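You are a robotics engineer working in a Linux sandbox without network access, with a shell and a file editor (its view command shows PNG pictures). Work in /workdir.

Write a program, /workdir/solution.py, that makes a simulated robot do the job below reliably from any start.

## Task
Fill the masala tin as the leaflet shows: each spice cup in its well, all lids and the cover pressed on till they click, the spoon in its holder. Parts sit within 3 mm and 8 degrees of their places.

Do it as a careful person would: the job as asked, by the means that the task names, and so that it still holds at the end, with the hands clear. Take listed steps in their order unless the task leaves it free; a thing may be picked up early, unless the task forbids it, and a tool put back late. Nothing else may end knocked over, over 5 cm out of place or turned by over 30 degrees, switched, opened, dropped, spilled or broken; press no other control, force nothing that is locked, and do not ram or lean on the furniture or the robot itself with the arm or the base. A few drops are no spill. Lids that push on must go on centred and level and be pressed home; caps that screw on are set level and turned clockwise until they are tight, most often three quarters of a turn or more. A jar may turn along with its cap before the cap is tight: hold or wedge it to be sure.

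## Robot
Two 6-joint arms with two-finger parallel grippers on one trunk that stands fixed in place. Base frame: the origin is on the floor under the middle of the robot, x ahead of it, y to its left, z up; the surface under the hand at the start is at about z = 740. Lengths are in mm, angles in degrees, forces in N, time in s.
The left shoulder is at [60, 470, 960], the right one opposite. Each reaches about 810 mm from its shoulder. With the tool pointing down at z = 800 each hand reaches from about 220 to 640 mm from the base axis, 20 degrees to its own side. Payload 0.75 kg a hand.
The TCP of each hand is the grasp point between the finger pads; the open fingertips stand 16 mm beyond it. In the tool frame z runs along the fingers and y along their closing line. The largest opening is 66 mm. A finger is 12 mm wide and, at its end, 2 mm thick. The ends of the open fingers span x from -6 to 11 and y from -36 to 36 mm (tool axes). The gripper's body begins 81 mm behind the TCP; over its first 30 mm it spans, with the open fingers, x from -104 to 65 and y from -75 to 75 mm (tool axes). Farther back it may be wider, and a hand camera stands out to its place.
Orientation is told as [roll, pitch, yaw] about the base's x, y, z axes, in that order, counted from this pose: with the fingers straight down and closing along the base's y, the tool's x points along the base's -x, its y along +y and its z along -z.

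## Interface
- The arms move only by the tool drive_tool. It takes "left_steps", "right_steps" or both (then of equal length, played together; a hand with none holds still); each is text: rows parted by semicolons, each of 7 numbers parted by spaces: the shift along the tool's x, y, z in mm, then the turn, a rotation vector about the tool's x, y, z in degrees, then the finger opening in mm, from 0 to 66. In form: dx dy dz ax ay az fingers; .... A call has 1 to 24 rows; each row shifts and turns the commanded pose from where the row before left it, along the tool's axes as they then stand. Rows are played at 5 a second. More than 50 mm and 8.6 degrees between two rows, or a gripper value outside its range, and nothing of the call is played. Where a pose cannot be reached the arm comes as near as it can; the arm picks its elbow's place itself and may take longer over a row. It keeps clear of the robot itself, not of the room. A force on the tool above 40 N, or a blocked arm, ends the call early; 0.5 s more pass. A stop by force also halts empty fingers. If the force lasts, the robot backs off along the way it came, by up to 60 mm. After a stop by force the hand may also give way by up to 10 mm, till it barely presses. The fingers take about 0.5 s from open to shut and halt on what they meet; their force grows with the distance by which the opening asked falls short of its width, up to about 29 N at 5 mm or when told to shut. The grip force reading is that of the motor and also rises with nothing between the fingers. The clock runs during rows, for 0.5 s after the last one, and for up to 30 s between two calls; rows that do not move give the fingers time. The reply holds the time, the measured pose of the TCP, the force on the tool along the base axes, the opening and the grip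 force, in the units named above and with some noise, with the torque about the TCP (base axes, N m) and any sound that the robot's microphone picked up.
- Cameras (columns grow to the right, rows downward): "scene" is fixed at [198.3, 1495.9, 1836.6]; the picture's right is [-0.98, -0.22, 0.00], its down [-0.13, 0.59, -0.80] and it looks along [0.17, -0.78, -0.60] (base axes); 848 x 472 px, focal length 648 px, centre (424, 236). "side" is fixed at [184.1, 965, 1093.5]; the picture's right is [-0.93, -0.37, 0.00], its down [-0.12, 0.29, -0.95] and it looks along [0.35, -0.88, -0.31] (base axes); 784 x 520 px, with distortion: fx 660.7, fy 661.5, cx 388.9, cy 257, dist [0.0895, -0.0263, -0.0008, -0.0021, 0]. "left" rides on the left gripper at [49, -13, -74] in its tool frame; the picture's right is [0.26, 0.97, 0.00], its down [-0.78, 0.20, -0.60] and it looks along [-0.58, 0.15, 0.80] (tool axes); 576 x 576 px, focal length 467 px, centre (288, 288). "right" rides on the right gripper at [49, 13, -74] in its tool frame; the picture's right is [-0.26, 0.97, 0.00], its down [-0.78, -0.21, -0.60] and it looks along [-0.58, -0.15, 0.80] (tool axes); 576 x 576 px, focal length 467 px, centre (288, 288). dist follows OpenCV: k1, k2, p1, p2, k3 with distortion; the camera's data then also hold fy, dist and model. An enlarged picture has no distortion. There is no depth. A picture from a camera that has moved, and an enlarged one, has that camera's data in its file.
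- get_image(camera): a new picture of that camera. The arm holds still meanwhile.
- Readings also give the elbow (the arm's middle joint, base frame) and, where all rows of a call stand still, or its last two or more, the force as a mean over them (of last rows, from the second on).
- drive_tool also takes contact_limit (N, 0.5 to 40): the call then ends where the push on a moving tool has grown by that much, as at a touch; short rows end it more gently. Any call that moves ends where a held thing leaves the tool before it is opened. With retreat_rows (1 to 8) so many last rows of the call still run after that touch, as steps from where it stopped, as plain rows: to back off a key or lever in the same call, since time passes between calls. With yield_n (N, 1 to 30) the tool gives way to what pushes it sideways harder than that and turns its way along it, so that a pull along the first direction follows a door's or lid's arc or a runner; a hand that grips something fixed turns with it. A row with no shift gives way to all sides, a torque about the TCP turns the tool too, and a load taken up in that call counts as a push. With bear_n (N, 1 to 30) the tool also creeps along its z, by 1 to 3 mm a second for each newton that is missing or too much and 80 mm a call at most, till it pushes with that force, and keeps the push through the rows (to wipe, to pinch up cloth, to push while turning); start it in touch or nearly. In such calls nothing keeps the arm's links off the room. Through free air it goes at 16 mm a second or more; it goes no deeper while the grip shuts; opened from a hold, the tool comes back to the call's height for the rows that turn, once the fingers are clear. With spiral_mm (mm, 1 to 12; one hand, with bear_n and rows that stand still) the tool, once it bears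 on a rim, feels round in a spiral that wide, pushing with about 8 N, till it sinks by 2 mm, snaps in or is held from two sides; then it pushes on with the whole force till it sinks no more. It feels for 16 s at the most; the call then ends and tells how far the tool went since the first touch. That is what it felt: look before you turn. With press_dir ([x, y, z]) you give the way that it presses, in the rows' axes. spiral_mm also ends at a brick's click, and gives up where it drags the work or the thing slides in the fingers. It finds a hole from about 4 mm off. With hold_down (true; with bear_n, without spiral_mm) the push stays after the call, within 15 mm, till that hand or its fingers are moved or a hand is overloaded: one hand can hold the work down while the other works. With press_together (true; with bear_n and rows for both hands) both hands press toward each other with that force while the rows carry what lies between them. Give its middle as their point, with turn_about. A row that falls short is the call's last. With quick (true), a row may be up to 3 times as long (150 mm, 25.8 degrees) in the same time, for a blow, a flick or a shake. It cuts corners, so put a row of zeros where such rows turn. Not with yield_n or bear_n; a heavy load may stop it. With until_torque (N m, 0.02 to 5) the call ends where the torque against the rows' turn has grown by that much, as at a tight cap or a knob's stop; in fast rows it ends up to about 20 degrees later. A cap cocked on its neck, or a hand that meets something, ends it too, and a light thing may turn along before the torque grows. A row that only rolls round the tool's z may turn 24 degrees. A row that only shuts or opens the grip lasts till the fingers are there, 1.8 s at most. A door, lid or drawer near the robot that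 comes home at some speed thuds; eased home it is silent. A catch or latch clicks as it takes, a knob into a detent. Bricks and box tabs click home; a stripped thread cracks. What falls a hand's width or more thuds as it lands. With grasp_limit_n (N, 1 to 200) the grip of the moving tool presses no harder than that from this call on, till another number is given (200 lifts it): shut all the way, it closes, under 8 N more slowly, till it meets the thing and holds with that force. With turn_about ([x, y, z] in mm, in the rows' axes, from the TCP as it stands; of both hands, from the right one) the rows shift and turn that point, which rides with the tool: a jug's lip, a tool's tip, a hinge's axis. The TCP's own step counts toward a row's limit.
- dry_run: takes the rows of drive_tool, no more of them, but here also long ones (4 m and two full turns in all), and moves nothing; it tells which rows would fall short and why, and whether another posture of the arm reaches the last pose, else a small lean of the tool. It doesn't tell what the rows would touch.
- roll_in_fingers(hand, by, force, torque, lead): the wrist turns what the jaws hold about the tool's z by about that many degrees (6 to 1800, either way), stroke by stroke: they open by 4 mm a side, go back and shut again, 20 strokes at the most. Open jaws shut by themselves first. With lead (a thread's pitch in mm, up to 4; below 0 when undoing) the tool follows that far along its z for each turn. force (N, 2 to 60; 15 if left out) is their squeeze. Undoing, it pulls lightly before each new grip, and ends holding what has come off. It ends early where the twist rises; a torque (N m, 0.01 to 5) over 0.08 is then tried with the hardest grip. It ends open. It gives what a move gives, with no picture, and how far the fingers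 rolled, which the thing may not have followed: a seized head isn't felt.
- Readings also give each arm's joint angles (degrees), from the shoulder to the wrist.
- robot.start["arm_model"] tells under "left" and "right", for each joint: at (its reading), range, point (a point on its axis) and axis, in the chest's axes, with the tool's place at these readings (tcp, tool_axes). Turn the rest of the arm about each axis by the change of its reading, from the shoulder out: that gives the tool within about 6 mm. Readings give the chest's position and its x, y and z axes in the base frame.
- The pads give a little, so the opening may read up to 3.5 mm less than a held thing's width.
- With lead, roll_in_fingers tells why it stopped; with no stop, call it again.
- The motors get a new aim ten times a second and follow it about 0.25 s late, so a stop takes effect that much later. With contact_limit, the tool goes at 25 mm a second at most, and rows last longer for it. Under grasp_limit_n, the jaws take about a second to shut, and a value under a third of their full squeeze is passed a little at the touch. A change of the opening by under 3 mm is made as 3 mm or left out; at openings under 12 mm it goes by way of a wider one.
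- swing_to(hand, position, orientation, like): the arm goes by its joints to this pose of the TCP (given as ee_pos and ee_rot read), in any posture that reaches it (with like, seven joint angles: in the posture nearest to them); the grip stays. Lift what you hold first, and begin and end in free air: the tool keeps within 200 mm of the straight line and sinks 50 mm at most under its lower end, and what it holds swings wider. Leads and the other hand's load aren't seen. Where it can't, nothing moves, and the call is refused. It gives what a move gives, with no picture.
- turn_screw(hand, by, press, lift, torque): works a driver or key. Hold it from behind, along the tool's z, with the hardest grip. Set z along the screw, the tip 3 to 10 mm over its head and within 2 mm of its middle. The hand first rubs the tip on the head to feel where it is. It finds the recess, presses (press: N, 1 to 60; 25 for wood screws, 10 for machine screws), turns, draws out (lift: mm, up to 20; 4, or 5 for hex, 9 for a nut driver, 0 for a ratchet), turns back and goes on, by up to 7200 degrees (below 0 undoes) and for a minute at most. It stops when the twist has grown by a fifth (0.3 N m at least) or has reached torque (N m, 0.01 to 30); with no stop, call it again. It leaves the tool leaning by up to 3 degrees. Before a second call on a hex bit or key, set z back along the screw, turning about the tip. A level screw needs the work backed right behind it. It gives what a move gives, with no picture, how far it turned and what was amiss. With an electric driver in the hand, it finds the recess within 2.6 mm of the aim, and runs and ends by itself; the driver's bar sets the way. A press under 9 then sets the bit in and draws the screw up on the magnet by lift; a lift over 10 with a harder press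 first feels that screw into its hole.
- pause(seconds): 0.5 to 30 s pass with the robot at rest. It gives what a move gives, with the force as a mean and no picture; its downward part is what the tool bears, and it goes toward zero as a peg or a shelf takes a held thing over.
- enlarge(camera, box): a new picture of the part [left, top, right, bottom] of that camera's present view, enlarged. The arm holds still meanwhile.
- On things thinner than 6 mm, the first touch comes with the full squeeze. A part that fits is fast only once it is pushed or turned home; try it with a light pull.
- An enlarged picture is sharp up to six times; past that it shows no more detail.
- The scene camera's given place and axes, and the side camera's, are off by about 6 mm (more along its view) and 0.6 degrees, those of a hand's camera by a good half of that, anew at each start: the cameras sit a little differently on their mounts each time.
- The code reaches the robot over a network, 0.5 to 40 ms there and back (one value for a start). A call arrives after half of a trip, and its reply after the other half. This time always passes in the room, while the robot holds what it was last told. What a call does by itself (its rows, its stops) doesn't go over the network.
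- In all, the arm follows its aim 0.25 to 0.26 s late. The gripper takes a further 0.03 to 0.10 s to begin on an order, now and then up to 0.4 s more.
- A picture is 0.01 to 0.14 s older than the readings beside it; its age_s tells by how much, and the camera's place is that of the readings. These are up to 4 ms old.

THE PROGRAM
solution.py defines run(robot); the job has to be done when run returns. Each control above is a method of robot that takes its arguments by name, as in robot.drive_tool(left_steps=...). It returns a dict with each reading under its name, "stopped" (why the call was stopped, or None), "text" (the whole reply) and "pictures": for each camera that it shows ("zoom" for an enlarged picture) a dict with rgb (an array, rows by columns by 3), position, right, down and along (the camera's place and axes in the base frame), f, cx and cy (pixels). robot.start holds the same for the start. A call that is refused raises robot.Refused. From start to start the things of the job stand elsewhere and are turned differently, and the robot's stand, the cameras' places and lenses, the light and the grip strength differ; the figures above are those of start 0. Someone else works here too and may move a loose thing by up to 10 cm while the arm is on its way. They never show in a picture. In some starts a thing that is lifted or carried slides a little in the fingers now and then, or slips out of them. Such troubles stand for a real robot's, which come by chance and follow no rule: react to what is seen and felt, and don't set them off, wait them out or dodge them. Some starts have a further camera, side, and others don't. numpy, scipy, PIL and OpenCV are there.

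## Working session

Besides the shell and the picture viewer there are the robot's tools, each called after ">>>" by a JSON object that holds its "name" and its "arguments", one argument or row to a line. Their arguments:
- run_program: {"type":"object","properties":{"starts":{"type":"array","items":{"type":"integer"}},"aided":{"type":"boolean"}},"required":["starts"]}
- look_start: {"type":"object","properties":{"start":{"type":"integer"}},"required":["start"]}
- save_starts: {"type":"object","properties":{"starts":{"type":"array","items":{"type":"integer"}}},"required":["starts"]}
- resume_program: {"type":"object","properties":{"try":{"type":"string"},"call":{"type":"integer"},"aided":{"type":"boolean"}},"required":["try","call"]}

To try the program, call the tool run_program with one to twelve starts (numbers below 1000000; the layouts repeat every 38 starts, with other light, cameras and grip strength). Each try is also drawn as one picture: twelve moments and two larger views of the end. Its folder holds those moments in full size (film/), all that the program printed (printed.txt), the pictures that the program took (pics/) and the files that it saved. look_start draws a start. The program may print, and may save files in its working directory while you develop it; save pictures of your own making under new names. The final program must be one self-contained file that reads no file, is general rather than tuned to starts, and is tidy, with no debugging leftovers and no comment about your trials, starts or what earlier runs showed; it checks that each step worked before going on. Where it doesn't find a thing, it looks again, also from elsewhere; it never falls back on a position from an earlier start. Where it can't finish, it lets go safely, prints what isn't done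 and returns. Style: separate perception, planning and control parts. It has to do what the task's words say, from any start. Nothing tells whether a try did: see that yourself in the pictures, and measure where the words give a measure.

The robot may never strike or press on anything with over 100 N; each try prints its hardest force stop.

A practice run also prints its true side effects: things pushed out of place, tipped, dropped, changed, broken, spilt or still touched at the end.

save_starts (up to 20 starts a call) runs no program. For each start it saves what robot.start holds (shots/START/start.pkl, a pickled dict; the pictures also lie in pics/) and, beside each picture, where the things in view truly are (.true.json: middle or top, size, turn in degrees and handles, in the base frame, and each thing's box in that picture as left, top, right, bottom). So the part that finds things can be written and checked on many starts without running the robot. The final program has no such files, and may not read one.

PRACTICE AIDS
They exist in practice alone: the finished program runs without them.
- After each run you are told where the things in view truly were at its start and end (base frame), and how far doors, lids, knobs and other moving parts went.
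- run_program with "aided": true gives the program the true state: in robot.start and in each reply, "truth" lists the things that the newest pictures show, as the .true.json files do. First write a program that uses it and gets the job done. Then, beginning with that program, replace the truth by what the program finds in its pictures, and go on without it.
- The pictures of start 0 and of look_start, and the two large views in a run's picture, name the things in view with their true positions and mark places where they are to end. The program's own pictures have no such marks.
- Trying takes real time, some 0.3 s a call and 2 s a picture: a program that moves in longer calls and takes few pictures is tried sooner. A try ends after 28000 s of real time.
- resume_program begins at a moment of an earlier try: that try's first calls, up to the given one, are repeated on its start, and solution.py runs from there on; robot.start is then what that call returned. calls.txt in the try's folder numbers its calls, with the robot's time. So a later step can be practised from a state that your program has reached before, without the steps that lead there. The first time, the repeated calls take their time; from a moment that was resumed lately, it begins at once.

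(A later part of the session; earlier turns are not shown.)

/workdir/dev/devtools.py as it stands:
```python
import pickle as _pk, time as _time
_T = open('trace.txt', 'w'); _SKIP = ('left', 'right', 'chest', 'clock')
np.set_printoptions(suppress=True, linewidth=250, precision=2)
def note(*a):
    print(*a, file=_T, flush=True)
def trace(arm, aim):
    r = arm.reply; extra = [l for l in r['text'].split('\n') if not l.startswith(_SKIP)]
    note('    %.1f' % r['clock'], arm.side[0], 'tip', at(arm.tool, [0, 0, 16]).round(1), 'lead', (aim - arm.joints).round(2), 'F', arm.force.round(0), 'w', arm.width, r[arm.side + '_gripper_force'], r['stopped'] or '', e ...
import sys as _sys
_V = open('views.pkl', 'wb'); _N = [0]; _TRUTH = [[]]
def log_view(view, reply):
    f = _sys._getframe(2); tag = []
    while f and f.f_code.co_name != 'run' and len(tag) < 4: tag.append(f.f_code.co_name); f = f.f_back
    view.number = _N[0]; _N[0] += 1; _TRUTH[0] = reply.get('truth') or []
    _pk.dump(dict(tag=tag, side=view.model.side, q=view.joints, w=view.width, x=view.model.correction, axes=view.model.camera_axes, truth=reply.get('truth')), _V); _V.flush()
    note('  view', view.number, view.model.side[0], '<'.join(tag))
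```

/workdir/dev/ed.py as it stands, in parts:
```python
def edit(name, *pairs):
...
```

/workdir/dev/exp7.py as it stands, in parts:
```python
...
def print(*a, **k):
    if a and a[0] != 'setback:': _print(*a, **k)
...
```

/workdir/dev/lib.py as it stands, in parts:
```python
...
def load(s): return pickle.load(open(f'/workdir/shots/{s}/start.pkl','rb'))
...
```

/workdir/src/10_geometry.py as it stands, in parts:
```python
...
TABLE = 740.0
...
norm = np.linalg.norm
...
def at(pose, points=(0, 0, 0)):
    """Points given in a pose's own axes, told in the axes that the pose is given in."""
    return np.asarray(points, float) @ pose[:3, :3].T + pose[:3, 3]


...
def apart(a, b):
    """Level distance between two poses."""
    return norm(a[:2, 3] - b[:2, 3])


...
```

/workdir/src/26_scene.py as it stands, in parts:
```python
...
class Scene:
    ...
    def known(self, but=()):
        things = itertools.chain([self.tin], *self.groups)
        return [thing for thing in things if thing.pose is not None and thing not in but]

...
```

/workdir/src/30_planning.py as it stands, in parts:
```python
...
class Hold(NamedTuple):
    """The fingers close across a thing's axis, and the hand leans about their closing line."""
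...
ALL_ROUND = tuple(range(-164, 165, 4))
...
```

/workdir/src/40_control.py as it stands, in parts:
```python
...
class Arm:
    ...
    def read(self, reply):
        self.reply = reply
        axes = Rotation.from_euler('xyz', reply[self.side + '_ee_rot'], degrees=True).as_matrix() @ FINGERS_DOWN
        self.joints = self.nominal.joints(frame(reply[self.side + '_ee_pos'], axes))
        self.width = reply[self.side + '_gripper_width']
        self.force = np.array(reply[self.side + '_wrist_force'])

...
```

```bash
cd /workdir && cat src/40_control.py src/50_job.py; cat build.sh; ls src dev
```

```text
# =============================================================================
# Control
# =============================================================================


class Setback(Exception):
    """A step didn't work out; it may be tried again."""


class Arm:
    """Drives one arm in joint space, making up for the play that friction gives each joint."""

    STIFFNESS = np.array([2.2, 4.3, 4.3, 2.2, 2.2, 0.8])  # N m a degree

    def __init__(self, robot, side):
        self.robot, self.side = robot, side
        self.nominal = ArmModel(side)
        self.read(robot.start)
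        tool, camera = self.nominal.tool(self.joints), camera_pose(robot.start['pictures'][side])
        self.nominal = ArmModel(side, tool[:3, :3].T @ camera[:3, :3])
        self.model = ArmModel(side, self.nominal.camera_axes)
        self.picture_shift = at(tool @ self.nominal.mount) - at(camera)
        self.bias = np.zeros(6)
        self.opening = 66.0
        self.load = self.held = None  # the thing in the fingers, and its pose in the tool's axes
        self.clicked = False
        self.anchor()

    def read(self, reply):
        self.reply = reply
        axes = Rotation.from_euler('xyz', reply[self.side + '_ee_rot'], degrees=True).as_matrix() @ FINGERS_DOWN
        self.joints = self.nominal.joints(frame(reply[self.side + '_ee_pos'], axes))
        self.width = reply[self.side + '_gripper_width']
        self.force = np.array(reply[self.side + '_wrist_force'])

    @property
    def tool(self):
        return self.model.tool(self.joints)

    def look(self):
        reply = self.robot.get_image(camera=self.side)
        picture = reply['pictures'][self.side]
        tool = shifted(camera_pose(picture), self.picture_shift) @ inverse(self.nominal.mount)
        view = View(picture, self.nominal.joints(tool), self.width, self.model)
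        log_view(view, reply)  # DEV
        return view

    def anchor(self):
        """Rows only add to the commanded pose, so it is set outright at first and after a stop."""
        aim = self.joints + self.lead(self.joints, 0)
        tool = self.nominal.tool(aim)
        angles = Rotation.from_matrix(tool[:3, :3] @ FINGERS_DOWN).as_euler('xyz', degrees=True)
        try:
            self.read(self.robot.swing_to(hand=self.side, position=at(tool).tolist(), orientation=angles.tolist(),
                                          like=list(self.reply[self.side + '_joint angles'])))
            self.aim = aim
        except self.robot.Refused as e:
            note('ANCHOR REFUSED', e)  # DEV
            self.aim = self.joints

    def play(self, aims, opening=None, **options):
        """Sends joint aims as rows."""
        if opening is not None:
            self.opening = float(np.clip(opening, 0, 66))
        poses = [self.nominal.tool(self.aim)]
        for aim in aims:
            last, pose = poses[-1], self.nominal.tool(aim)
            distance, angle = gap(last, pose)
            count = int(max(distance / 49, angle / 8.5)) + 1
            poses += [blend(last, pose, (i + 1) / count) for i in range(count)]
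        steps = [inverse(a) @ b for a, b in zip(poses, poses[1:])]
        rows = [' '.join('%.4f' % v for v in (*at(s), *turn_vector(s[:3, :3]), self.opening)) for s in steps]
        for first in range(0, len(rows), 24):
            reply = self.robot.drive_tool(**{self.side + '_steps': ';'.join(rows[first:first + 24])}, **options)
            self.read(reply)
            trace(self, aims[-1])  # DEV
            self.clicked |= bool(re.search('heard:.*(snap|click)', reply['text']))
            if reply['stopped'] or self.side + ' hand out of reach' in reply['text']:
                self.anchor()
                raise Setback('the %s arm was stopped: %s' % (self.side, reply['stopped'] or 'out of reach'))
        self.aim = aims[-1]

    def lead(self, joints, way):
        """How far the aim has to be ahead of joints that move the given way (-1 to 1)."""
        lever = self.model.jacobian(joints, (10, 0, -130))[2]
        sag = [0, 0.1, -0.3, 0, 0.06, 0] + lever * [0, 0.143, 0.037, 0.23, 0.23, 0]
        friction = [0.16, 0.11, 0.72, 0.18, 0.19, 0.13] + np.abs(lever) * [0, 0.086, -0.08, 0, 0, 0]
        return sag + way * friction + self.bias

    def follow(self, path, opening=None, free=True, **options):
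        """Moves through joint positions. After a move in free air the leads are trimmed."""
        if not np.isfinite(path).all():
            raise Setback('a pose is beyond reach')
        aims, last, way = [], self.joints, np.zeros(6)
        for joints in path:
            way = np.clip(0.5 * way + (joints - last) / 0.15, -1, 1)
            aims.append(joints + self.lead(joints, way))
            last = joints
        self.play(aims, opening, **options)
        if free:
            self.bias = np.clip(self.bias + 0.5 * (path[-1] - self.joints), -0.8, 0.8)

    def line(self, goal, step=15.0, **options):
        """Moves the tool straight to a pose, slowing down at the end."""
        start = self.tool
        distance, angle = gap(start, goal)
        count = int(max(distance / step, angle / 6)) + 1
        parts = [*(np.arange(1, count) / count), 1 - 0.25 / count, 1]
        self.follow(self.model.joints(np.array([blend(start, goal, t) for t in parts])), **options)

    def settle(self, goal, point=(0, 0, 16), within=(1, 1, 2), tries=4):
        """Brings a point of the tool to its place at the goal, moving as few joints as will do."""
        scale, extra = np.r_[within, 1.2, 1.2, 2.5], np.zeros(6)
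        for _ in range(tries):
            tool, before = self.tool, self.joints
            error = np.r_[at(goal, point) - at(tool, point), turn_vector(goal[:3, :3] @ tool[:3, :3].T)] / scale
            if max(norm(error[:2]), abs(error[2]), norm(error[3:])) < 1:
                return
            step = sparse_step(self.model.jacobian(before, point) / scale[:, None], error)
            aim = before + step + self.lead(before, np.sign(step)) + extra
            self.play([(self.aim + 2 * aim) / 3, aim])
            extra += 0.4 * (before + step - self.joints)

    def rise(self, height, **options):
        self.line(self.model.raised(self.tool, height), **options)

    def fingers(self, opening, **options):
        """Opens or shuts the fingers, with the joints slack."""
        self.play([self.leaning(np.zeros(3))] * 2, opening, **options)
        self.play([self.aim])

    def press(self, most, point):
        """Pushes straight down, harder and harder, until something clicks; then eases off."""
        for force in np.linspace(8, most, 5):
            if not self.clicked:
                aim = self.leaning(-UP * force, point)
                self.play([(self.aim + aim) / 2, aim, aim])
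        aim = self.leaning(np.zeros(3), point)
        self.play([(self.aim + aim) / 2, aim])

    def leaning(self, force, point=(0, 0, 16)):
        """The aim at which a point of the tool, held where it is, pushes with a force."""
        torque = np.degrees(self.model.jacobian(self.joints, point)[:3].T @ force) / 1000
        return self.joints + torque / self.STIFFNESS + self.lead(self.joints, np.clip(torque, -1, 1))


def sparse_step(jacobian, error, scatter=0.08):
    """The joint step that mends an error best, given that each joint that moves ends a little off."""
    best, least = None, np.inf
    for chosen in itertools.product((0, 1), repeat=6):
        used = jacobian * chosen
        step = np.linalg.solve(used.T @ used + 0.05 * np.eye(6), used.T @ error)
        cost = np.sum((used @ step - error) ** 2) + np.sum((used * scatter) ** 2) + 0.02 * sum(chosen)
        if any(chosen) and cost < least:
            best, least = step, cost
    return best


# =============================================================================
# The job
# =============================================================================

SURVEY = np.array([(17, -14, 104, 0, 105, 0), (10, 15, 72, 0, 99, 0), (32, 15, 72, 0, 99, 0),
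                   (55, 15, 72, 0, 99, 0), (55, -14, 104, 0, 105, 0)], float)
WIDER_SURVEY = np.array([(-8, -14, 104, 0, 105, 0), (-12, 20, 64, 0, 92, 0), (4, 20, 64, 0, 88, 0),
                         (22, 20, 64, 0, 88, 0), (44, 5, 82, 0, 100, 0), (36, -20, 108, 0, 112, 0)], float)
REST = SURVEY[0]


class Job:
    def __init__(self, robot):
        self.arms = [Arm(robot, 'left'), Arm(robot, 'right')]
        self.models = [arm.model for arm in self.arms]
        self.scene = Scene()
        self.tin = self.scene.tin
        self.calibration = Calibration(self.models)
        self.at_work = self.arms[0]
        self.stand = 0  # counts the places where the tin has stood
        self.plan = None  # of the latest grip
        self.pressed, self.missed = set(), set()

    # ---- Moving

    def travel(self, arm, joints, opening=None):
        """Takes an arm through the free air; the other one makes room first."""
        if arm is not self.at_work:
            self.travel(self.at_work, REST)
            self.at_work = arm
        if not np.isfinite(joints).all():
            raise Setback('a pose is beyond reach')
        arm.follow(route(arm.model, self.scene, arm.joints, joints, self.spheres(arm), bool(arm.load)), opening)

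    @staticmethod
    def spheres(arm):
        load = at(arm.held, arm.load.body[::4]) if arm.load else np.empty((0, 3))
        return np.vstack([hand_spheres(66), np.c_[load, np.zeros(len(load))]])

    def over(self, arm, tool):
        return arm.model.raised(tool, lift_needed(self.scene, tool, self.spheres(arm)))

    def travel_over(self, arm, tool, opening=None):
        self.travel(arm, arm.model.joints(self.over(arm, tool)), opening)

    def nearest_arm(self, point):
        return min(self.arms, key=lambda arm: arm.model.distance(point))

    # ---- Looking

    def look_at(self, arm, point, distances, slant=0.0, like=None, roll=None):
        """A picture of a point from a slant off the vertical, with the joints like some others or the hand so rolled."""
        tools, rays = viewpoints(arm.model, point, distances, (400, 110) if arm.load else (288, 200))
        costs = (np.abs(np.degrees(np.arccos(-rays[:, 2])) - slant) / 30) ** 2 + 0.2 * strain(arm.model, tools)
        costs += lift_needed(self.scene, tools, self.spheres(arm)) + norm(tools[:, :3, 3] - point, axis=1) / 500
        if roll is None:
            costs += 0.4 * effort(arm.model, tools, arm.joints if like is None else like)
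        else:
            costs += np.abs(arm.model.joints(tools)[:, 5] - roll) / 40
        if arm.load:
            costs += 200 * (1 - (tools @ arm.held)[:, 2, 2])
        if not len(tools):
            raise Setback('there is no place to look from')
        self.travel_over(arm, tools[np.argmin(costs)], None if arm.load else 66)
        return self.look_past_load(arm, arm.look())

    @staticmethod
    def look_past_load(arm, view):
        for part in arm.load.opaque if arm.load else ():
            view.hide(at(view.tool @ arm.held, part))
        return view

    def sweep(self, arm, postures):
        views = []
        for joints in postures:
            self.travel(arm, joints, 66)
            views.append(arm.look())
        return views

    def look_round(self, things, views):
        """Looks for things of one kind in some views, adding new ones of the whole table while they aren't found."""
        sweeps = itertools.product((WIDER_SURVEY, SURVEY) if len(views) > 4 else (SURVEY, WIDER_SURVEY), self.arms)
        while not self.scene.find(things, views):
            postures, arm = next(sweeps, (None, None))
            if arm is None:
                return False
            if not arm.load:
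                views += self.sweep(arm, postures)
        return True

    def search(self, things, views):
        if not self.look_round(things, views):
            raise Setback('the %s was not found' % things[0].name)

    def inspect(self, arm, thing, like=None):
        """Takes a close look at a thing, and gives the view; if the thing isn't there, looks round for it."""
        slant = 45 if isinstance(thing, Spoon) else 20
        views = []
        for distances, roll in ((thing.close, None), ((330, 380), 0), ((330, 380), 100)):
            view = self.look_at(arm, at(thing.pose, UP * thing.above / 2), distances, slant, like, roll)
            if self.scene.locate(thing, view) or (thing.state != SEATED and self.scene.find([thing], [view])):
                return view
            views.append(view)
        self.tin.contents.pop(thing, None)
        if thing.state != WAITING or not self.look_round([thing], views):
            thing.state = FALLEN
        raise Setback('the %s is not where it was' % thing.name)

    def seek(self, thing):
        """Finds a thing that may have fallen, looking from new sides until the plainest sighting stays the same."""
        spot = at(level(thing.pose), UP * 20)
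        arm = self.nearest_arm(spot)
        views = [self.look_at(arm, spot, (330, 380), 25, roll=roll) for roll in (-100, 100)] + self.sweep(arm, SURVEY)
        self.search([thing], views)
        for rolls in ((-70, 70), (0, 140), (-140, -35), (35, 105)):
            before = at(thing.pose, [thing.middle, thing.middle + UP * 30])
            views += [self.look_at(self.nearest_arm(before[0]), before[0], thing.close, 28, roll=roll) for roll in rolls]
            self.search([thing], views)
            if norm(at(thing.pose, [thing.middle, thing.middle + UP * 30]) - before) < 15:
                return next((view for view in views[:-3:-1] if self.scene.locate(thing, view)), views[-1])
        raise Setback('the %s was not made out' % thing.name)

    def find_tin(self, arm):
        """Makes sure of the tin's place and of its turn."""
        for roll in (None, 60, -60):
            if self.scene.track_tin(self.look_at(arm, at(self.tin.pose, UP * 40), (300, 350), roll=roll)):
                return self.find_holder(arm)
        self.search([self.tin], [])
        self.scene.holder_known = False
        raise Setback('the tin had been moved')

    def find_holder(self, arm):
        places = at(self.tin.pose, 160 * towards([0, 120, 240, 60, 180, 300]) + UP * 36)
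        for place in itertools.takewhile(lambda _: not self.scene.holder_known, places):
            self.scene.track_tin(self.look_at(arm, place, (280, 330)))
        if not self.scene.holder_known:
            raise Setback('the spoon holder was not found')

    def calibrate(self, arm, rolls):
        """Views the tin with the hand rolled several ways, to learn where hand and camera truly are."""
        for roll in rolls:
            before = self.tin.pose
            view = self.look_at(arm, at(before, UP * 40), (230, 280, 330), roll=roll)
            seen = self.scene.track_tin(view, Tin.spread)
            if seen and seen.share > 0.3:
                self.stand += apart(seen.pose, before) > 25
                self.calibration.add(view, seen, self.stand)
                self.refit([view], self.tin.pose)

    def refit(self, views, tin):
        """Solves the calibration anew, and sets the tin where the first of the views then shows it."""
        relative = inverse(views[0].pose) @ tin
        self.calibration.solve()
        for view in views:
            view.place()
        self.tin.move(level(views[0].pose @ relative))

    def survey(self):
        left, right = self.arms
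        views = self.sweep(right, SURVEY[::-1]) + self.sweep(left, SURVEY)
        for model in self.models:
            own = [view for view in views if view.model is model]
            model.camera_gains *= white_balance(own)
            self.calibration.add_fingers(own)
        self.search([self.tin], views)
        for view in sorted(views, key=lambda view: -apart(view.pose, self.tin.pose)):
            seen = next(filter(None, (self.tin.sight(view, spot) for spot in self.tin.spots(view))), None)
            if seen:
                self.calibration.add(view, seen, self.stand)
                self.refit([view, *views], seen.pose)
        self.calibrate(self.nearest_arm(at(self.tin.pose)), (-100, 0, 100))
        for view in views:
            view.place()
        for group in self.scene.groups:
            self.search(group, views)
        self.scene.map_table(views)
        self.bring_tin_near()
        for arm in (right, left):
            self.calibrate(arm, (-140, -70, 0, 70, 140))
        self.find_holder(left)

    # ---- Handling

    def bring_tin_near(self):
        """Slides the tin to where both hands reach into it."""
        spot = better_place_for_tin(self.models, self.scene)
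        if spot is None or any(isinstance(thing, Lid) for thing in self.tin.contents):
            return
        arm = min(self.arms, key=lambda arm: drag_poses(arm, self.scene, spot)[0])
        cost, start, end = drag_poses(arm, self.scene, spot)
        if not np.isfinite(cost):
            return
        before = self.tin.pose
        self.travel_over(arm, start, 66)
        arm.line(shifted(start, UP * 28))
        if not self.scene.track_tin(arm.look()) or apart(before, self.tin.pose) > 8:
            self.find_tin(arm)
            return self.bring_tin_near()
        arm.fingers(14)
        arm.line(start)
        arm.line(end, step=8, free=False)
        self.tin.move(shifted(self.tin.pose, spot - at(before)))
        self.stand += 1
        arm.line(blend(end, start, 12 / apart(end, start)))
        self.scene.holder_known = False
        self.find_tin(arm)

    def grip(self, arm, thing, seat):
        self.plan = plan = plan_grip(arm, self.scene, thing, seat)
        note('pick', thing.name, arm.side, round(plan.cost, 2), arm.model.joints(plan.tool), 'lean', round(np.degrees(np.arctan2(plan.held[0, 2], -plan.held[2, 2]))), plan.hold[:2], plan.direct, 'at', at(thing.pose), round(tilt(thing.pose)))  # DEV
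        if plan.cost > HOPELESS:
            self.miss(thing, 'there is no way to grip the %s')
        ahead, tool = inverse(thing.pose) @ [approach(thing, plan), plan.tool]
        self.travel_over(arm, thing.pose @ ahead, plan.hold.opening)
        arm.line(thing.pose @ ahead)
        spread = (3.5, 3.5, 3.5, 3, 3, 0) if thing.state == FALLEN else (2.5, 2.5, 2, 2, 2, 0)
        seen = fit(thing.outline_under_hand, [arm.look()], thing.pose, spread)
        note('  before grip', round(seen.support, 2), round(seen.share, 2), at(seen.pose) - at(thing.pose), round(tilt(seen.pose), 1))  # DEV
        if not seen.good(0.32, 0.2):
            self.miss(thing, 'the %s is no longer under the hand')
        thing.pose = seen.pose
        arm.settle(thing.pose @ ahead, within=(1.5, 1.5, 4))
        arm.line(thing.pose @ tool, step=6, free=thing.state != FALLEN)
        arm.settle(thing.pose @ tool, within=(1.3, 1.3, 1.3), tries=3)
        arm.fingers(0, grasp_limit_n=plan.hold.squeeze)
        arm.load, arm.held = thing, plan.held
        self.check_width(arm)

    def miss(self, thing, trouble):
        """A thing that is missed twice may not stand as it seems to."""
        if thing in self.missed:
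            thing.state = FALLEN
        self.missed.add(thing)
        raise Setback(trouble % thing.name)

    def lift(self, arm):
        arm.load.state = CARRIED if self.plan.direct else FALLEN
        self.pressed.discard(arm.load)
        arm.rise(25, step=6, free=False)
        arm.rise(25)
        self.check_load(arm)

    def gripping(self, arm):
        width = self.plan.hold.width
        return abs(arm.width - width) < 2.5 + width / 15

    def check_width(self, arm):
        if not self.gripping(arm):
            raise Setback('the fingers do not hold the %s' % arm.load.name)

    def check_load(self, arm):
        """Sees how the load lies in the fingers; gives the view."""
        self.check_width(arm)
        view = arm.look()
        held = pose_in_hand(arm.load, view, arm.held)
        if held is not None:
            arm.held = held
        arm.load.pose = arm.tool @ arm.held
        return self.look_past_load(arm, view)

    def hover(self, arm, seat, height):
        """Holds the load at a height over its seat, by what the camera shows of both."""
        for _ in range(6):
            before, view = self.tin.pose, self.check_load(arm)
            arm.load.state = LOWERED
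            if lay_over(self.tin.outline, view, before)[-1] > 0.08:
                if not self.scene.track_tin(view) or apart(before, self.tin.pose) > 12 or not self.scene.holder_known:
                    raise Setback('the tin is not where it was')
            goal = self.tin.pose @ shifted(seat, UP * height) @ inverse(arm.held)
            foot = at(arm.held, -UP * arm.load.below)
            off = at(goal, foot) - at(arm.tool, foot)
            note('  hover', height, off, round(gap(goal, arm.tool)[1], 1))  # DEV
            if norm(off) > 6:
                if norm(off[:2]) > 8:
                    arm.line(shifted(goal, UP * max(-off[2], 0)))
                arm.line(goal, step=10)
                continue
            arm.settle(goal, foot, (0.8, 0.8, 2.5))
            if norm(off) < 3:
                return
        raise Setback('the %s does not come to rest over its seat' % arm.load.name)

    def set_down(self, arm, seat):
        thing = arm.load
        entry, drop, _ = SEATINGS[type(thing)]
        cost, spin = Grips(thing, self.plan.hold).placing(arm, self.scene, self.tin.pose @ seat, arm.held)
        note('place', thing.name, cost, spin)  # DEV
        if not self.plan.direct or cost[0] > self.plan.cost + 3 * DETOUR:
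            self.lay_aside(arm)
            raise Setback('the %s needs another grip' % thing.name)
        seat = seat @ spun(spin)[0]
        mouth = at(self.tin.pose @ seat, UP * (entry - thing.below))
        over = self.over(arm, self.tin.pose @ seat @ inverse(arm.held))
        spoon, sunk = isinstance(thing, Spoon), drop + min(4.5, 0.55 * entry)
        for outwards in (0, 2.5, -2.5, 0) if spoon else (0, 0, 0, 0):
            self.travel_over(arm, seat_in_view(arm.model, over, mouth) if spoon else over)
            thing.state = ARRIVED
            aim = shifted(seat, (outwards, 0, 0))
            self.hover(arm, aim, entry + 5)
            goal = self.tin.pose @ shifted(aim, UP * drop) @ inverse(arm.held)
            arm.clicked = False
            arm.line(goal, step=3, free=False)
            note('  lowered', at(arm.tool @ arm.held) - at(goal @ arm.held), arm.force)  # DEV
            self.check_load(arm)
            inside = inverse(self.tin.pose @ seat) @ thing.pose
            note('  sunk', at(inside), round(tilt(inside), 1))  # DEV
            if arm.clicked or (inside[2, 3] < sunk and norm(inside[:2, 3]) < 6 and tilt(inside) < 5):
                return
            arm.rise(entry + 5, step=6, free=False)
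        if spoon:  # anything else can be let go and looked at
            raise Setback('the spoon does not go into its holder')

    def press_home(self, arm):
        """Presses the load until it clicks. One that stays silent twice had clicked before."""
        thing = arm.load
        arm.press(SEATINGS[type(thing)].press, at(arm.held))
        home = arm.clicked or thing in self.pressed
        self.pressed.add(thing)
        return home

    def let_go(self, arm):
        arm.load.pose = arm.tool @ arm.held
        arm.load = arm.held = None
        arm.fingers(self.plan.hold.release)
        arm.rise(30, step=8)

    def lay_aside(self, arm):
        goal = laying_pose(arm, self.scene)
        if goal is None:
            raise Setback('there is no room to lay the %s down' % arm.load.name)
        note('lay', at(goal @ arm.held), round(tilt(goal @ arm.held)))  # DEV
        arm.load.state = FALLEN
        self.travel_over(arm, goal)
        self.check_load(arm)
        lowest = at(goal @ arm.held, arm.load.body)[:, 2].min()
        arm.line(shifted(goal, UP * (TABLE + 1 - lowest)), step=8, free=False)
        self.let_go(arm)

    def sits(self, thing, seat, view):
        """Tells whether a thing that has just been located in a view sits in its seat."""
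        if apart(thing.pose, self.tin.pose @ seat) > 15:
            return False
        pose = thing.pose
        if not self.scene.track_tin(view):
            raise Setback('the tin is not where it was')
        thing.pose, inside = pose, inverse(self.tin.pose) @ pose
        foot = frame(-UP * thing.below)
        distance, angle = gap(inside @ foot, seat @ foot)
        note('confirm', thing.name, at(inside) - at(seat), round(tilt(inside), 1), round(angle, 1))  # DEV
        return distance < 3 and (angle if isinstance(thing, Spoon) else tilt(inside)) < 6

    def choose_arm(self, thing, seat):
        """The better arm to bring a thing to its seat, and its joints at the grip."""
        plans = {arm: plan_grip(arm, self.scene, thing, self.tin.pose @ seat) for arm in self.arms}
        arm = min(plans, key=lambda arm: plans[arm].cost)
        if np.isfinite(plans[arm].cost):
            return arm, arm.model.joints(plans[arm].tool)
        return self.nearest_arm(at(thing.pose)), None

    def fetch(self, thing, seat):
        """Brings a thing to its seat, unless it sits there; it is still held if it has to be pressed."""
        if thing.state == FALLEN:
            sits = self.sits(thing, seat, self.seek(thing))
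            arm, _ = self.choose_arm(thing, seat)
        else:
            self.bring_tin_near()
            arm, joints = self.choose_arm(thing, seat)
            sits = self.sits(thing, seat, self.inspect(arm, thing, joints))
        if not sits or SEATINGS[type(thing)].press:
            self.grip(arm, thing, self.tin.pose @ seat)
        arm.clicked = False
        if not sits:
            self.lift(arm)
            self.set_down(arm, seat)

    def try_to_install(self, thing, seat):
        contents = self.tin.contents
        if thing not in contents:
            if self.at_work.load:
                self.find_tin(self.at_work)
                self.set_down(self.at_work, seat)
            else:
                self.fetch(thing, seat)
            home = not SEATINGS[type(thing)].press or self.press_home(self.at_work)
            thing.state = SEATED
            if self.at_work.load:
                self.let_go(self.at_work)
            if not home:
                raise Setback('the %s did not click' % thing.name)
            contents[thing], thing.pose = seat, self.tin.pose @ seat
        if not self.sits(thing, seat, self.inspect(self.at_work, thing)):
            del contents[thing]
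            raise Setback('the %s is not home' % thing.name)
        contents[thing] = frame([*at(inverse(self.tin.pose) @ thing.pose)[:2], seat[2, 3]])

    def recover(self):
        """Opens fingers that have lost their load."""
        arm = self.at_work
        if arm.load and not self.gripping(arm):
            arm.load.state = FALLEN
            self.let_go(arm)

    def persist(self, step, *arguments, tries=9):
        """Repeats a step until it works."""
        for left in reversed(range(tries)):
            try:
                self.recover()
                return step(*arguments)
            except Setback as setback:
                note('SETBACK', setback)  # DEV
                print('setback:', setback)  # DEV
                if not left:
                    raise

    def install(self, thing, well=0):
        note('=====', thing.name, well)  # DEV
        self.persist(self.try_to_install, thing, self.tin.seat(thing, well))

    def fill(self):
        scene = self.scene
        self.persist(self.survey, tries=2)
        for well, cup in scene.cups.items():
            self.install(cup, well)
        self.persist(self.bring_tin_near)
        seats = [self.tin.pose @ self.tin.seat(Lid(), well) for well in range(len(Tin.wells))]
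        lids = share_out(self.arms, scene, scene.lids, seats)
        for well in scene.cups:
            self.install(lids[well], well)
        self.install(scene.cover)
        self.install(scene.spoon)

    def withdraw(self):
        if self.at_work.load:
            self.lay_aside(self.at_work)
        self.travel(self.at_work, REST, 66)

    def undone(self):
        return [thing.name for group in self.scene.groups for thing in group if thing not in self.tin.contents]


def run(robot):
    job = Job(robot)
    for step in (job.fill, lambda: job.persist(job.withdraw)):
        try:
            step()
        except (Setback, robot.Refused) as trouble:
            print('Giving up:', trouble)
    print('Not done: ' + ', '.join(job.undone()) if job.undone() else 'The tin is filled and closed.')
#!/bin/sh
cd /workdir
if [ "$1" = final ]; then cat src/*.py | grep -v '# DEV$' > solution.py; else cat src/*.py dev/devtools.py $1 > solution.py; fi
python -m py_compile solution.py && wc -l solution.py
dev:
calib1.pkl
calib1.py
calib2.py
calib3.py
cups.pkl
devtools.py
ed.py
exp2.py
exp3.py
exp4.py
exp5.py
exp6.py
exp7.py
exp_common.py
id1.py
id2.py
kin.py
lib.py
lids.pkl
per.py
scene10.pkl
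scene11.pkl
scene12.pkl
scene21.pkl
scene24.pkl
scene25.pkl
scene28.pkl
scene3.pkl
scene34.pkl
scene36.pkl
scene4.pkl
scene5.pkl
scene8.pkl
src_v1
stats.py
story.py
t.py
t2.py
t3.py
tin1.py
tinC.pkl
tints.pkl
v

src:
10_geometry.py
20_perception.py
22_shapes.py
24_calibration.py
26_scene.py
30_planning.py
40_control.py
50_job.py
```

```bash
cd /workdir && ls; ls shots | tr '\n' ' '; ls shots/3 shots/3/pics; python - <<'E'
import json,glob
f=glob.glob('shots/3/pics/*scene.true.json')[0]
print(open(f).read()[:1200])
E
cat dev/devtools.py dev/stats.py dev/story.py; ls tries | tail -20
```

```text
__pycache__
build.sh
dev
pics
runs
shots
solution.py
src
start0
0 1 10 11 12 13 14 15 16 17 18 19 2 20 21 22 23 24 25 26 27 28 29 3 30 31 32 33 34 35 36 37 38 39 4 5 6 7 8 9 shots/3:
pics
start.pkl

shots/3/pics:
000_left.json
000_left.png
000_left.true.json
000_right.json
000_right.png
000_right.true.json
000_scene.json
000_scene.png
000_scene.true.json
000_side.json
000_side.png
000_side.true.json
{"time_s": 0.0, "things": [{"name": "round spice tin", "centre": [502.0, 99.0, 772.0], "size": [222.0, 196.0, 64.0], "yaw": -174.0, "tilt": 0, "foot_top_z": [740.0, 804.0], "box": [293, 168, 398, 263]}, {"name": "cardamom cup", "centre": [450.0, 408.0, 766.0], "size": [54.0, 54.0, 36.0], "yaw": 147.0, "tilt": 0, "foot_top_z": [748.0, 784.0], "box": [436, 301, 468, 337]}, {"name": "turmeric cup", "centre": [340.0, 272.0, 766.0], "size": [54.0, 54.0, 36.0], "yaw": 104.0, "tilt": 0, "foot_top_z": [748.0, 784.0], "box": [450, 225, 479, 257]}, {"name": "chilli cup", "centre": [424.0, 509.0, 763.0], "size": [54.0, 54.0, 36.0], "yaw": 98.0, "tilt": 13, "foot_top_z": [739.0, 788.0], "box": [479, 342, 515, 378]}, {"name": "rock salt cup", "centre": [329.0, 450.0, 766.0], "size": [54.0, 54.0, 36.0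], "yaw": -90.0, "tilt": 0, "foot_top_z": [748.0, 784.0], "box": [506, 290, 539, 326]}, {"name": "mustard seed cup", "centre": [413.0, 280.0, 766.0], "size": [54.0, 54.0, 36.0], "yaw": -90.0, "tilt": 0, "foot_top_z": [748.0, 784.0], "box": [419, 242, 448, 275]}, {"name": "rose petal cup", "centre": [329.0, 365.0, 766.0], "size": [54.0, 54.0, 36.0], "yaw": -90.0, "tilt": 0, "foot_top_z": [748.0, 784.
import pickle as _pk, time as _time
_T = open('trace.txt', 'w'); _SKIP = ('left', 'right', 'chest', 'clock')
np.set_printoptions(suppress=True, linewidth=250, precision=2)
def note(*a):
    print(*a, file=_T, flush=True)
def trace(arm, aim):
    r = arm.reply; extra = [l for l in r['text'].split('\n') if not l.startswith(_SKIP)]
    note('    %.1f' % r['clock'], arm.side[0], 'tip', at(arm.tool, [0, 0, 16]).round(1), 'lead', (aim - arm.joints).round(2), 'F', arm.force.round(0), 'w', arm.width, r[arm.side + '_gripper_force'], r['stopped'] or '', extra or '')
import sys as _sys
_V = open('views.pkl', 'wb'); _N = [0]; _TRUTH = [[]]
def log_view(view, reply):
    f = _sys._getframe(2); tag = []
    while f and f.f_code.co_name != 'run' and len(tag) < 4: tag.append(f.f_code.co_name); f = f.f_back
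    view.number = _N[0]; _N[0] += 1; _TRUTH[0] = reply.get('truth') or []
    _pk.dump(dict(tag=tag, side=view.model.side, q=view.joints, w=view.width, x=view.model.correction, axes=view.model.camera_axes, truth=reply.get('truth')), _V); _V.flush()
    note('  view', view.number, view.model.side[0], '<'.join(tag))
from per import *
import sys
for pat in sys.argv[1:]:
  for d in sorted(glob.glob('/workdir/runs/'+pat)):
    if not os.path.exists(d+'/trace.txt'): continue
    t=open(d+'/trace.txt').read(); out=[]
    for k,s in enumerate(t.split('=====')):
        ev=re.findall(r'SETBACK (.*)',s)
        if k and re.search(r'  find ',s): ev.append('find')
        sl=[vecs(l) for l in s.split('\n') if l.startswith('  in hand')]
        sl=[round(norm(v[0]-v[1]),1) for v in sl[1:] if len(v)==3 and norm(v[0]-v[1])>2]
        if sl: ev.append('slid %s'%[float(x) for x in sl])
        if ev: out.append('%d:%s %s'%(k,s.split('\n')[0].strip()[:16] if k else 'survey',[e.replace('the ','').replace('was stopped: stopped in ','')[:50] for e in ev[:4]]))
    print(os.path.basename(d),'n=%d'%t.count('====='),'; '.join(out))
from per import *
import sys
# story.py pattern [thing regex]
for d in sorted(glob.glob('/workdir/runs/'+sys.argv[1])):
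    t=open(d+'/trace.txt').read(); V=runviews(os.path.basename(d))
    for k,s in enumerate(t.split('=====')):
        name=s.split('\n')[0].strip()
        if 'SETBACK' not in s or (len(sys.argv)>2 and not re.search(sys.argv[2],name)): continue
        out=[]
        for l in s.split('\n'):
            if l.startswith('pick') and out:
                m=re.search(r'(left|right) (\S+) .*lean (\S+) \((\S+),.*(True|False) at (\[.*\]) (\d+)',l); out.append('pick(%s c%s ln%s h%s %s %s t%s)'%(m[1][0],m[2],m[3],m[4],m[5][0],vecs(m[6])[0].round().astype(int).tolist(),m[7]))
            elif l.startswith('lay '): out.append('lay t'+l.split()[-1])
            elif l.startswith('SETBACK'): out.append(re.sub(r'the |TEST | cup|cardamom|rock salt|chilli|turmeric|cumin|rose petal|mustard|was stopped: stopped in row','',l[8:]).strip()[:38])
        o=[x for i,x in enumerate(out) if i==0 or x!=out[i-1]]
        print(os.path.basename(d)[9:],name[:14],'::',' > '.join(o[:11]).replace(', ',','))ls: cannot access 'tries': No such file or directory
```

```bash
cd /workdir && python - <<'E'
import json,glob,numpy as np
rows={}
for s in range(38):
    T={}
    for f in glob.glob(f'shots/{s}/pics/*.true.json'):
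        for t in json.load(open(f))['things']:
            T[(t['name'],tuple(t['centre']))]=t
    out={}
    for (n,c),t in T.items():
        k='cup' if 'cup' in n and 'lid' not in n else 'lid' if 'lid' in n else n
        d=min(np.hypot(c[0]-60,c[1]-470),np.hypot(c[0]-60,c[1]+470))
        out.setdefault(k,[]).append(d)
    for k,v in out.items(): rows.setdefault(k,[]).append((min(v),max(v)))
for k,v in rows.items():
    v=np.array(v); print(k,len(v),'min',np.sort(v[:,0]).round()[:5],'max',np.sort(v[:,1]).round()[::-1][:14])
E
ls runs | tail -20; df -h /workdir | tail -1; cat dev/ed.py
```

```text
round spice tin 38 min [533. 538. 545. 552. 559.] max [678. 666. 663. 663. 662. 650. 650. 649. 649. 639. 639. 635. 626. 625.]
cup 38 min [237. 238. 242. 243. 244.] max [652. 603. 582. 577. 574. 538. 537. 536. 534. 531. 528. 526. 526. 525.]
brass spice spoon 38 min [555. 562. 572. 574. 574.] max [685. 665. 651. 649. 649. 640. 622. 622. 622. 622. 622. 622. 596. 596.]
lid 38 min [231. 232. 232. 232. 237.] max [709. 698. 695. 694. 692. 690. 689. 689. 687. 684. 681. 680. 678. 677.]
spice tin cover 1 min [477.] max [477.]
022_start26
022_start27
022_start29
022_start30
022_start31
022_start39
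022_start50
022_start52
022_start54
022_start55
023_start26
023_start32
023_start33
023_start35
023_start37
023_start55
024_start26
024_start32
024_start37
024_start55
/dev/vda        252G  5.9G   76G   8% /
def edit(name, *pairs):
    import glob
    p = glob.glob('/workdir/src/%s*' % name)[0]; s = open(p).read()
    for a, b in zip(pairs[::2], pairs[1::2]):
        if isinstance(a, tuple):
            i = s.index(a[0]); j = s.index(a[1], i + len(a[0])) if a[1] else len(s); assert s.count(a[0]) == 1, a
            s = s[:i] + b + s[j:]
        else:
            assert s.count(a) == 1, (s.count(a), a)
            s = s.replace(a, b)
    open(p, 'w').write(s)
```

```bash
cd /workdir/dev && python stats.py '01[5-9]_*' '020_*' '022_*' 2>&1 | cut -c1-260
```

```text
015_start10 n=0 
015_start3 n=0 
015_start36 n=0 
016_start10 n=16 2:rock salt cup 3 ['rock salt cup is no longer under hand', 'find']; 15:cover 0 ['cover is not home']; 16:spoon 0 ['tin is not where it was']
016_start36 n=15 15:cover 0 ['cover is not home', 'tin is not where it was', 'right arm row 4 (right hand): force on tool passed', 'right arm row 4 (right hand): force on tool passed']
017_start10 n=0 
018_start0 n=16 0:survey ['spoon holder was not found']; 16:spoon 0 ['tin is not where it was', 'tin is not where it was', 'tin is not where it was', 'tin is not where it was']
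018_start1 n=0 0:survey ['lid was not found', 'lid was not found']
018_start2 n=16 0:survey ['spoon holder was not found']; 10:lid 2 ['slid [2.3]']; 16:spoon 0 ['tin is not where it was', 'tin is not where it was', 'tin is not where it was', 'tin is not where it was']
018_start3 n=16 10:lid 2 ['lid is no longer under hand', 'find']; 16:spoon 0 ['spoon is no longer under hand', 'tin is not where it was', 'tin is not where it was', 'tin is not where it was']
018_start4 n=16 11:lid 1 ['lid did not click', 'slid [2.1]']; 16:spoon 0 ['tin is not where it was', 'tin is not where it was', 'tin is not where it was', 'tin is not where it was']
018_start5 n=16 10:lid 2 ['slid [2.1]']; 14:lid 4 ['slid [2.5]']; 16:spoon 0 ['tin is not where it was', 'tin is not where it was', 'tin is not where it was', 'tin is not where it was']
018_start6 n=16 0:survey ['spoon holder was not found']; 3:chilli cup 2 ['chilli cup is no longer under hand', 'find', 'slid [4.0]']; 11:lid 1 ['find']; 16:spoon 0 ['tin is not where it was', 'tin is not where it was', 'tin is not where it was', 'tin is not wh
018_start7 n=16 10:lid 2 ['find']; 12:lid 6 ['find']; 16:spoon 0 ['tin is not where it was', 'tin is not where it was', 'tin is not where it was', 'tin is not where it was']
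018_start8 n=16 2:rock salt cup 3 ['find']; 16:spoon 0 ['tin is not where it was', 'tin is not where it was', 'tin is not where it was', 'tin is not where it was']
018_start9 n=16 16:spoon 0 ['tin is not where it was', 'tin is not where it was', 'tin is not where it was', 'tin is not where it was']
019_start1 n=16 2:rock salt cup 3 ['rock salt cup is no longer under hand', 'rock salt cup was not found', 'find']; 16:spoon 0 ['find']
019_start12 n=2 
019_start13 n=16 16:spoon 0 ['find']
019_start14 n=11 2:rock salt cup 3 ['left arm row 6 (left hand): held thing left tool; ']; 11:lid 1 ['fingers do not hold lid', 'fingers do not hold lid', 'fingers do not hold lid', 'lid is no longer under hand']
019_start15 n=16 
019_start16 n=16 2:rock salt cup 3 ['slid [4.7]']; 3:chilli cup 2 ['left arm row 4 (left hand): held thing left tool; ', 'find']; 16:spoon 0 ['spoon had been moved', 'spoon had been moved', 'spoon had been moved', 'spoon had been moved']
019_start17 n=16 
019_start4 n=16 16:spoon 0 ['find']
020_start4 n=0 
022_start26 n=16 
022_start27 n=16 
022_start29 n=16 3:chilli cup 2 ['slid [2.6]']; 7:mustard cup 4 ['slid [5.2]']
022_start30 n=16 4:turmeric cup 1 ['turmeric cup is no longer under hand', 'find']
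022_start31 n=16 2:rock salt cup 3 ['left arm row 6 (left hand): held thing left tool; ']; 16:spoon 0 ['slid [2.3]']
022_start39 n=16 
022_start50 n=16 16:spoon 0 ['find']
022_start52 n=16 7:mustard cup 4 ['slid [5.8]']; 10:lid 2 ['find']; 15:cover 0 ['slid [2.3]']
022_start54 n=10 10:lid 2 ['lid is no longer under hand', 'there is no way to grip lid', 'there is no way to grip lid', 'there is no way to grip lid']
022_start55 n=16 16:spoon 0 ['spoon is not home', 'spoon is no longer under hand', 'spoon is no longer under hand', 'spoon is no longer under hand']
```

```bash
cd /workdir/dev && python - <<'E'
from ed import edit
edit('26', """                    middle = at(seen.pose, thing.middle)
                    if all(norm(middle - at(other.pose, other.middle)) > 14 for other in taken):
""", """                    if self.may_lie(thing, seen.pose, taken):
""",
"""    @staticmethod
    def locate(""", """    def may_lie(self, thing, pose, alike):
        \"\"\"Tells whether a thing can have come to rest so: apart from its like and the easel, and not in mid-air.\"\"\"
        middle = at(pose, thing.middle)
        if any(norm(middle - at(other.pose, other.middle)) < 14 for other in alike):
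            return False
        if any(apart(pose, other.pose) < other.radius + 45 for other in self.known(but=[thing])):
            return True
        on_easel = np.any(norm(self.easel[:, :2] - middle[:2], axis=1) < self.easel[:, 3])
        return at(pose, thing.body)[:, 2].min() < TABLE + 22 and not on_easel

    @staticmethod
    def locate(""")
edit('30', "Lid: [Hold(10.8, 8, 13.5, 40, 26, 200), Hold(-1, 4, 55, 66, 66, 14, ALL_ROUND)],",
 """Lid: [Hold(10.8, 8, 13.5, 40, 26, 200), Hold(-1, 4, 55, 66, 66, 14, ALL_ROUND),
               Hold(-1, -12, 50, 66, 66, 14, ALL_ROUND)],""")
E
cd ..; ./build.sh; grep -n "pick lid" runs/022_start54/trace.txt | head -8; cat dev/per.py | head -70
```

```text
1886 solution.py
453:pick lid right 0.57 [  54.5    27.47  111.     -1.55   44.96 -126.71] lean -20
499:pick lid left -0.09 [  8.83  46.06  74.02  -2.18  56.93 -52.07] lean 0
543:pick lid left 0.84 [  14.87   64.03   46.87  -18.43   36.7  -149.98] lean 32
554:pick lid left inf [  7.64  73.12  33.65 -14.09  24.68  14.7 ] lean -48
560:pick lid left inf [  7.32  72.43  36.6  -13.87  20.43  15.37] lean -48
566:pick lid left inf [  7.32  72.25  37.19 -14.37  19.68  15.85] lean -48
572:pick lid left inf [  7.43  72.14  37.38 -15.18  19.63  16.44] lean -48
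from lib import *
import glob,time
for f in sorted(glob.glob('/workdir/src/[123]*.py')): exec(compile(open(f).read(),f,'exec'))
AX={'left':turn([-31.16,-23.98,72.43]),'right':turn([-25.68,-33.36,100.8])}
X76=np.array([-4.54, 1.7, 1.2, -0.06, -0.05, 0.17, -0.38, 0.35, -0.35, 1.78, -0.89, -1.71, 3.34, -2.12, -5.63, -0.13, -0.21, -0.09])
def draw(view,shape=None,pose=None,im=None,k=1,col=(0,255,0),mask=False,gain=1):
    if im is None:
        im=np.clip(255*(view.rgb/255.)**(1/gain),0,255).astype('uint8')
        if mask: im[cv2.Canny(view.open*255,50,100)>0]=(255,0,255)
        im=cv2.resize(im,None,fx=k,fy=k,interpolation=cv2.INTER_CUBIC)
    if shape is not None:
        for u in view.project(at(pose,shape(at(inverse(pose)@view.pose))[:,:3])): cv2.circle(im,tuple(int(v) for v in np.clip(((u+.5)*k-.5)*16,-9e4,9e4)),16,col,-1,cv2.LINE_AA,4)
    return im
def crop(im,view,p,half,k=1,size=300):
    u=(view.project(p)+.5)*k; h=view.focal*half/norm(p-at(view.pose))*k; s=size/2/h
    return cv2.warpAffine(im,np.array([[s,0,size/2-u[0]*s],[0,s,size/2-u[1]*s]]),(size,size),flags=cv2.INTER_LINEAR)
def label(im,t):
    cv2.putText(im,t,(3,14),0,.45,(0,0,0),3); cv2.putText(im,t,(3,14),0,.45,(255,255,0),1); return im
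def find(T,n): return [t for t in T if n in t['name']]
def tinpose(T):
    t=find(T,'round')[0]; return frame(np.array(t['centre'])-about_z(t['yaw'])@[13,0,32],about_z(t['yaw']))
def refine(items,x0,sig,reaches=(8,4,2,1.5)):
    """items: list of (view, f) with f(x)->outline in world axes (fixed count)"""
    x0=np.array(x0,float); x=x0.copy(); sig=np.array(sig,float)
    for tol in reaches:
        M=[]
        for v,f in items:
            o=f(x); u=v.project(o[:,:3]); n=unit((v.project(o[:,:3]+.01*o[:,3:6])-u)[:,::-1]*[-1,1]); r=int(tol*2)+3
            pl,st=edges_across(v,u,n,o[:,6].astype(int),r); w=st[:,r]*v.shows(u)*(np.abs(pl[:,r])<tol*1.5)*(o[:,7] if o.shape[1]>7 else 1); M.append((u+n*pl[:,r,None],n,w))
        def res(x): return np.concatenate([np.sum((v.project(f(x)[:,:3])-e)*n,1)*w for (v,f),(e,n,w) in zip(items,M)]+[(x-x0)/sig*.3])
        r=least_squares(res,x,loss='cauchy',f_scale=tol/2.5,max_nfev=12,diff_step=None); x=r.x
    w=np.concatenate([m[2] for m in M]); print('  matched %.2f rms %.2f'%((w>0).mean(),np.sqrt(np.sum(r.fun[:len(w)]**2)/np.sum(w**2))))
    return x
def world(o,pose): return np.c_[at(pose,o[:,:3]),o[:,3:6]@pose[:3,:3].T,o[:,6:]]
def eye_in(v,pose): return at(inverse(pose)@v.pose)
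def note(*a): print(*a)
def runviews(run,final=True):
    d=glob.glob('/workdir/runs/'+run)[0]; f=open(d+'/views.pkl','rb'); R=[]
    while True:
        try: R.append(pickle.load(f))
        except Exception: break
    P=[p for p in sorted(glob.glob(d+'/pics/*.png'),key=lambda p:int(os.path.basename(p).split('_')[0])) if '/000_' not in p]; last={r['side']:r['x'] for r in R}
    class Lazy:
        rec=R
        def __len__(s): return len(R)
        def __getitem__(s,i):
            r=R[i]; v=View(dict(rgb=rd(P[i]),f=466.6,cx=288,cy=288),r['q'],r['w'],ArmModel(r['side'],r['axes'],last[r['side']] if final else r['x'])); v.truth=r['truth']; v.tag=r['tag']; v.number=i; return v
    return Lazy()
RUNS=[3,4,5,8,10,11,21,24,25,28,34,36]
def alltruth(V,idx=range(10)):
    out=[]
    for i in idx:
        for t in V.rec[i]['truth']:
            if 'centre' in t and not any(o['name']==t['name'] and norm(np.subtract(o['centre'],t['centre']))<6 for o in out): out.append(t)
    return out

import re
def section(run,start,end='====='):
    t=open('/workdir/runs/%s/trace.txt'%run).read(); i=t.index(start); j=t.find(end,i+len(start)); return t[i:j if j>0 else None]
def viewnos(text,tag=''): return [int(n) for n in re.findall(r'view (\d+) . '+tag,text)]
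def vecs(line): return [np.array(x.replace(',',' ').split(),float) for x in re.findall(r'\[([-\d., e]+)\]',line)]

def surveyed(run):
    global note
    V=runviews(run); views=[V[i] for i in range(10)]; sc=Scene(); old=note; note=lambda *a:None
    for g in [[sc.tin]]+sc.groups: sc.find(g,views)
    T=alltruth(V); yaw=find(T,'round')[0]['yaw']; sc.tin.pose=frame([*at(sc.tin.pose)[:2],740],about_z(yaw))
    sc.map_table(views); note=old; return sc
def roommap(sc):
    r=sc.room_at(GRID,but=[sc.tin]); im=np.dstack([np.clip(r*2,0,255)]*3).astype('uint8'); im[sc.room==0]=(0,0,160)
```

```bash
cd /workdir/dev && python - <<'E'
from ed import edit
edit('30', """Lid: [Hold(10.8, 8, 13.5, 40, 26, 200), Hold(-1, 4, 55, 66, 66, 14, ALL_ROUND),
               Hold(-1, -12, 50, 66, 66, 14, ALL_ROUND)],""", "Lid: [Hold(10.8, 8, 13.5, 40, 26, 200), Hold(-1, 4, 55, 66, 66, 14, ALL_ROUND)],")
E
cd ..; ./build.sh
```

```text
1885 solution.py
```

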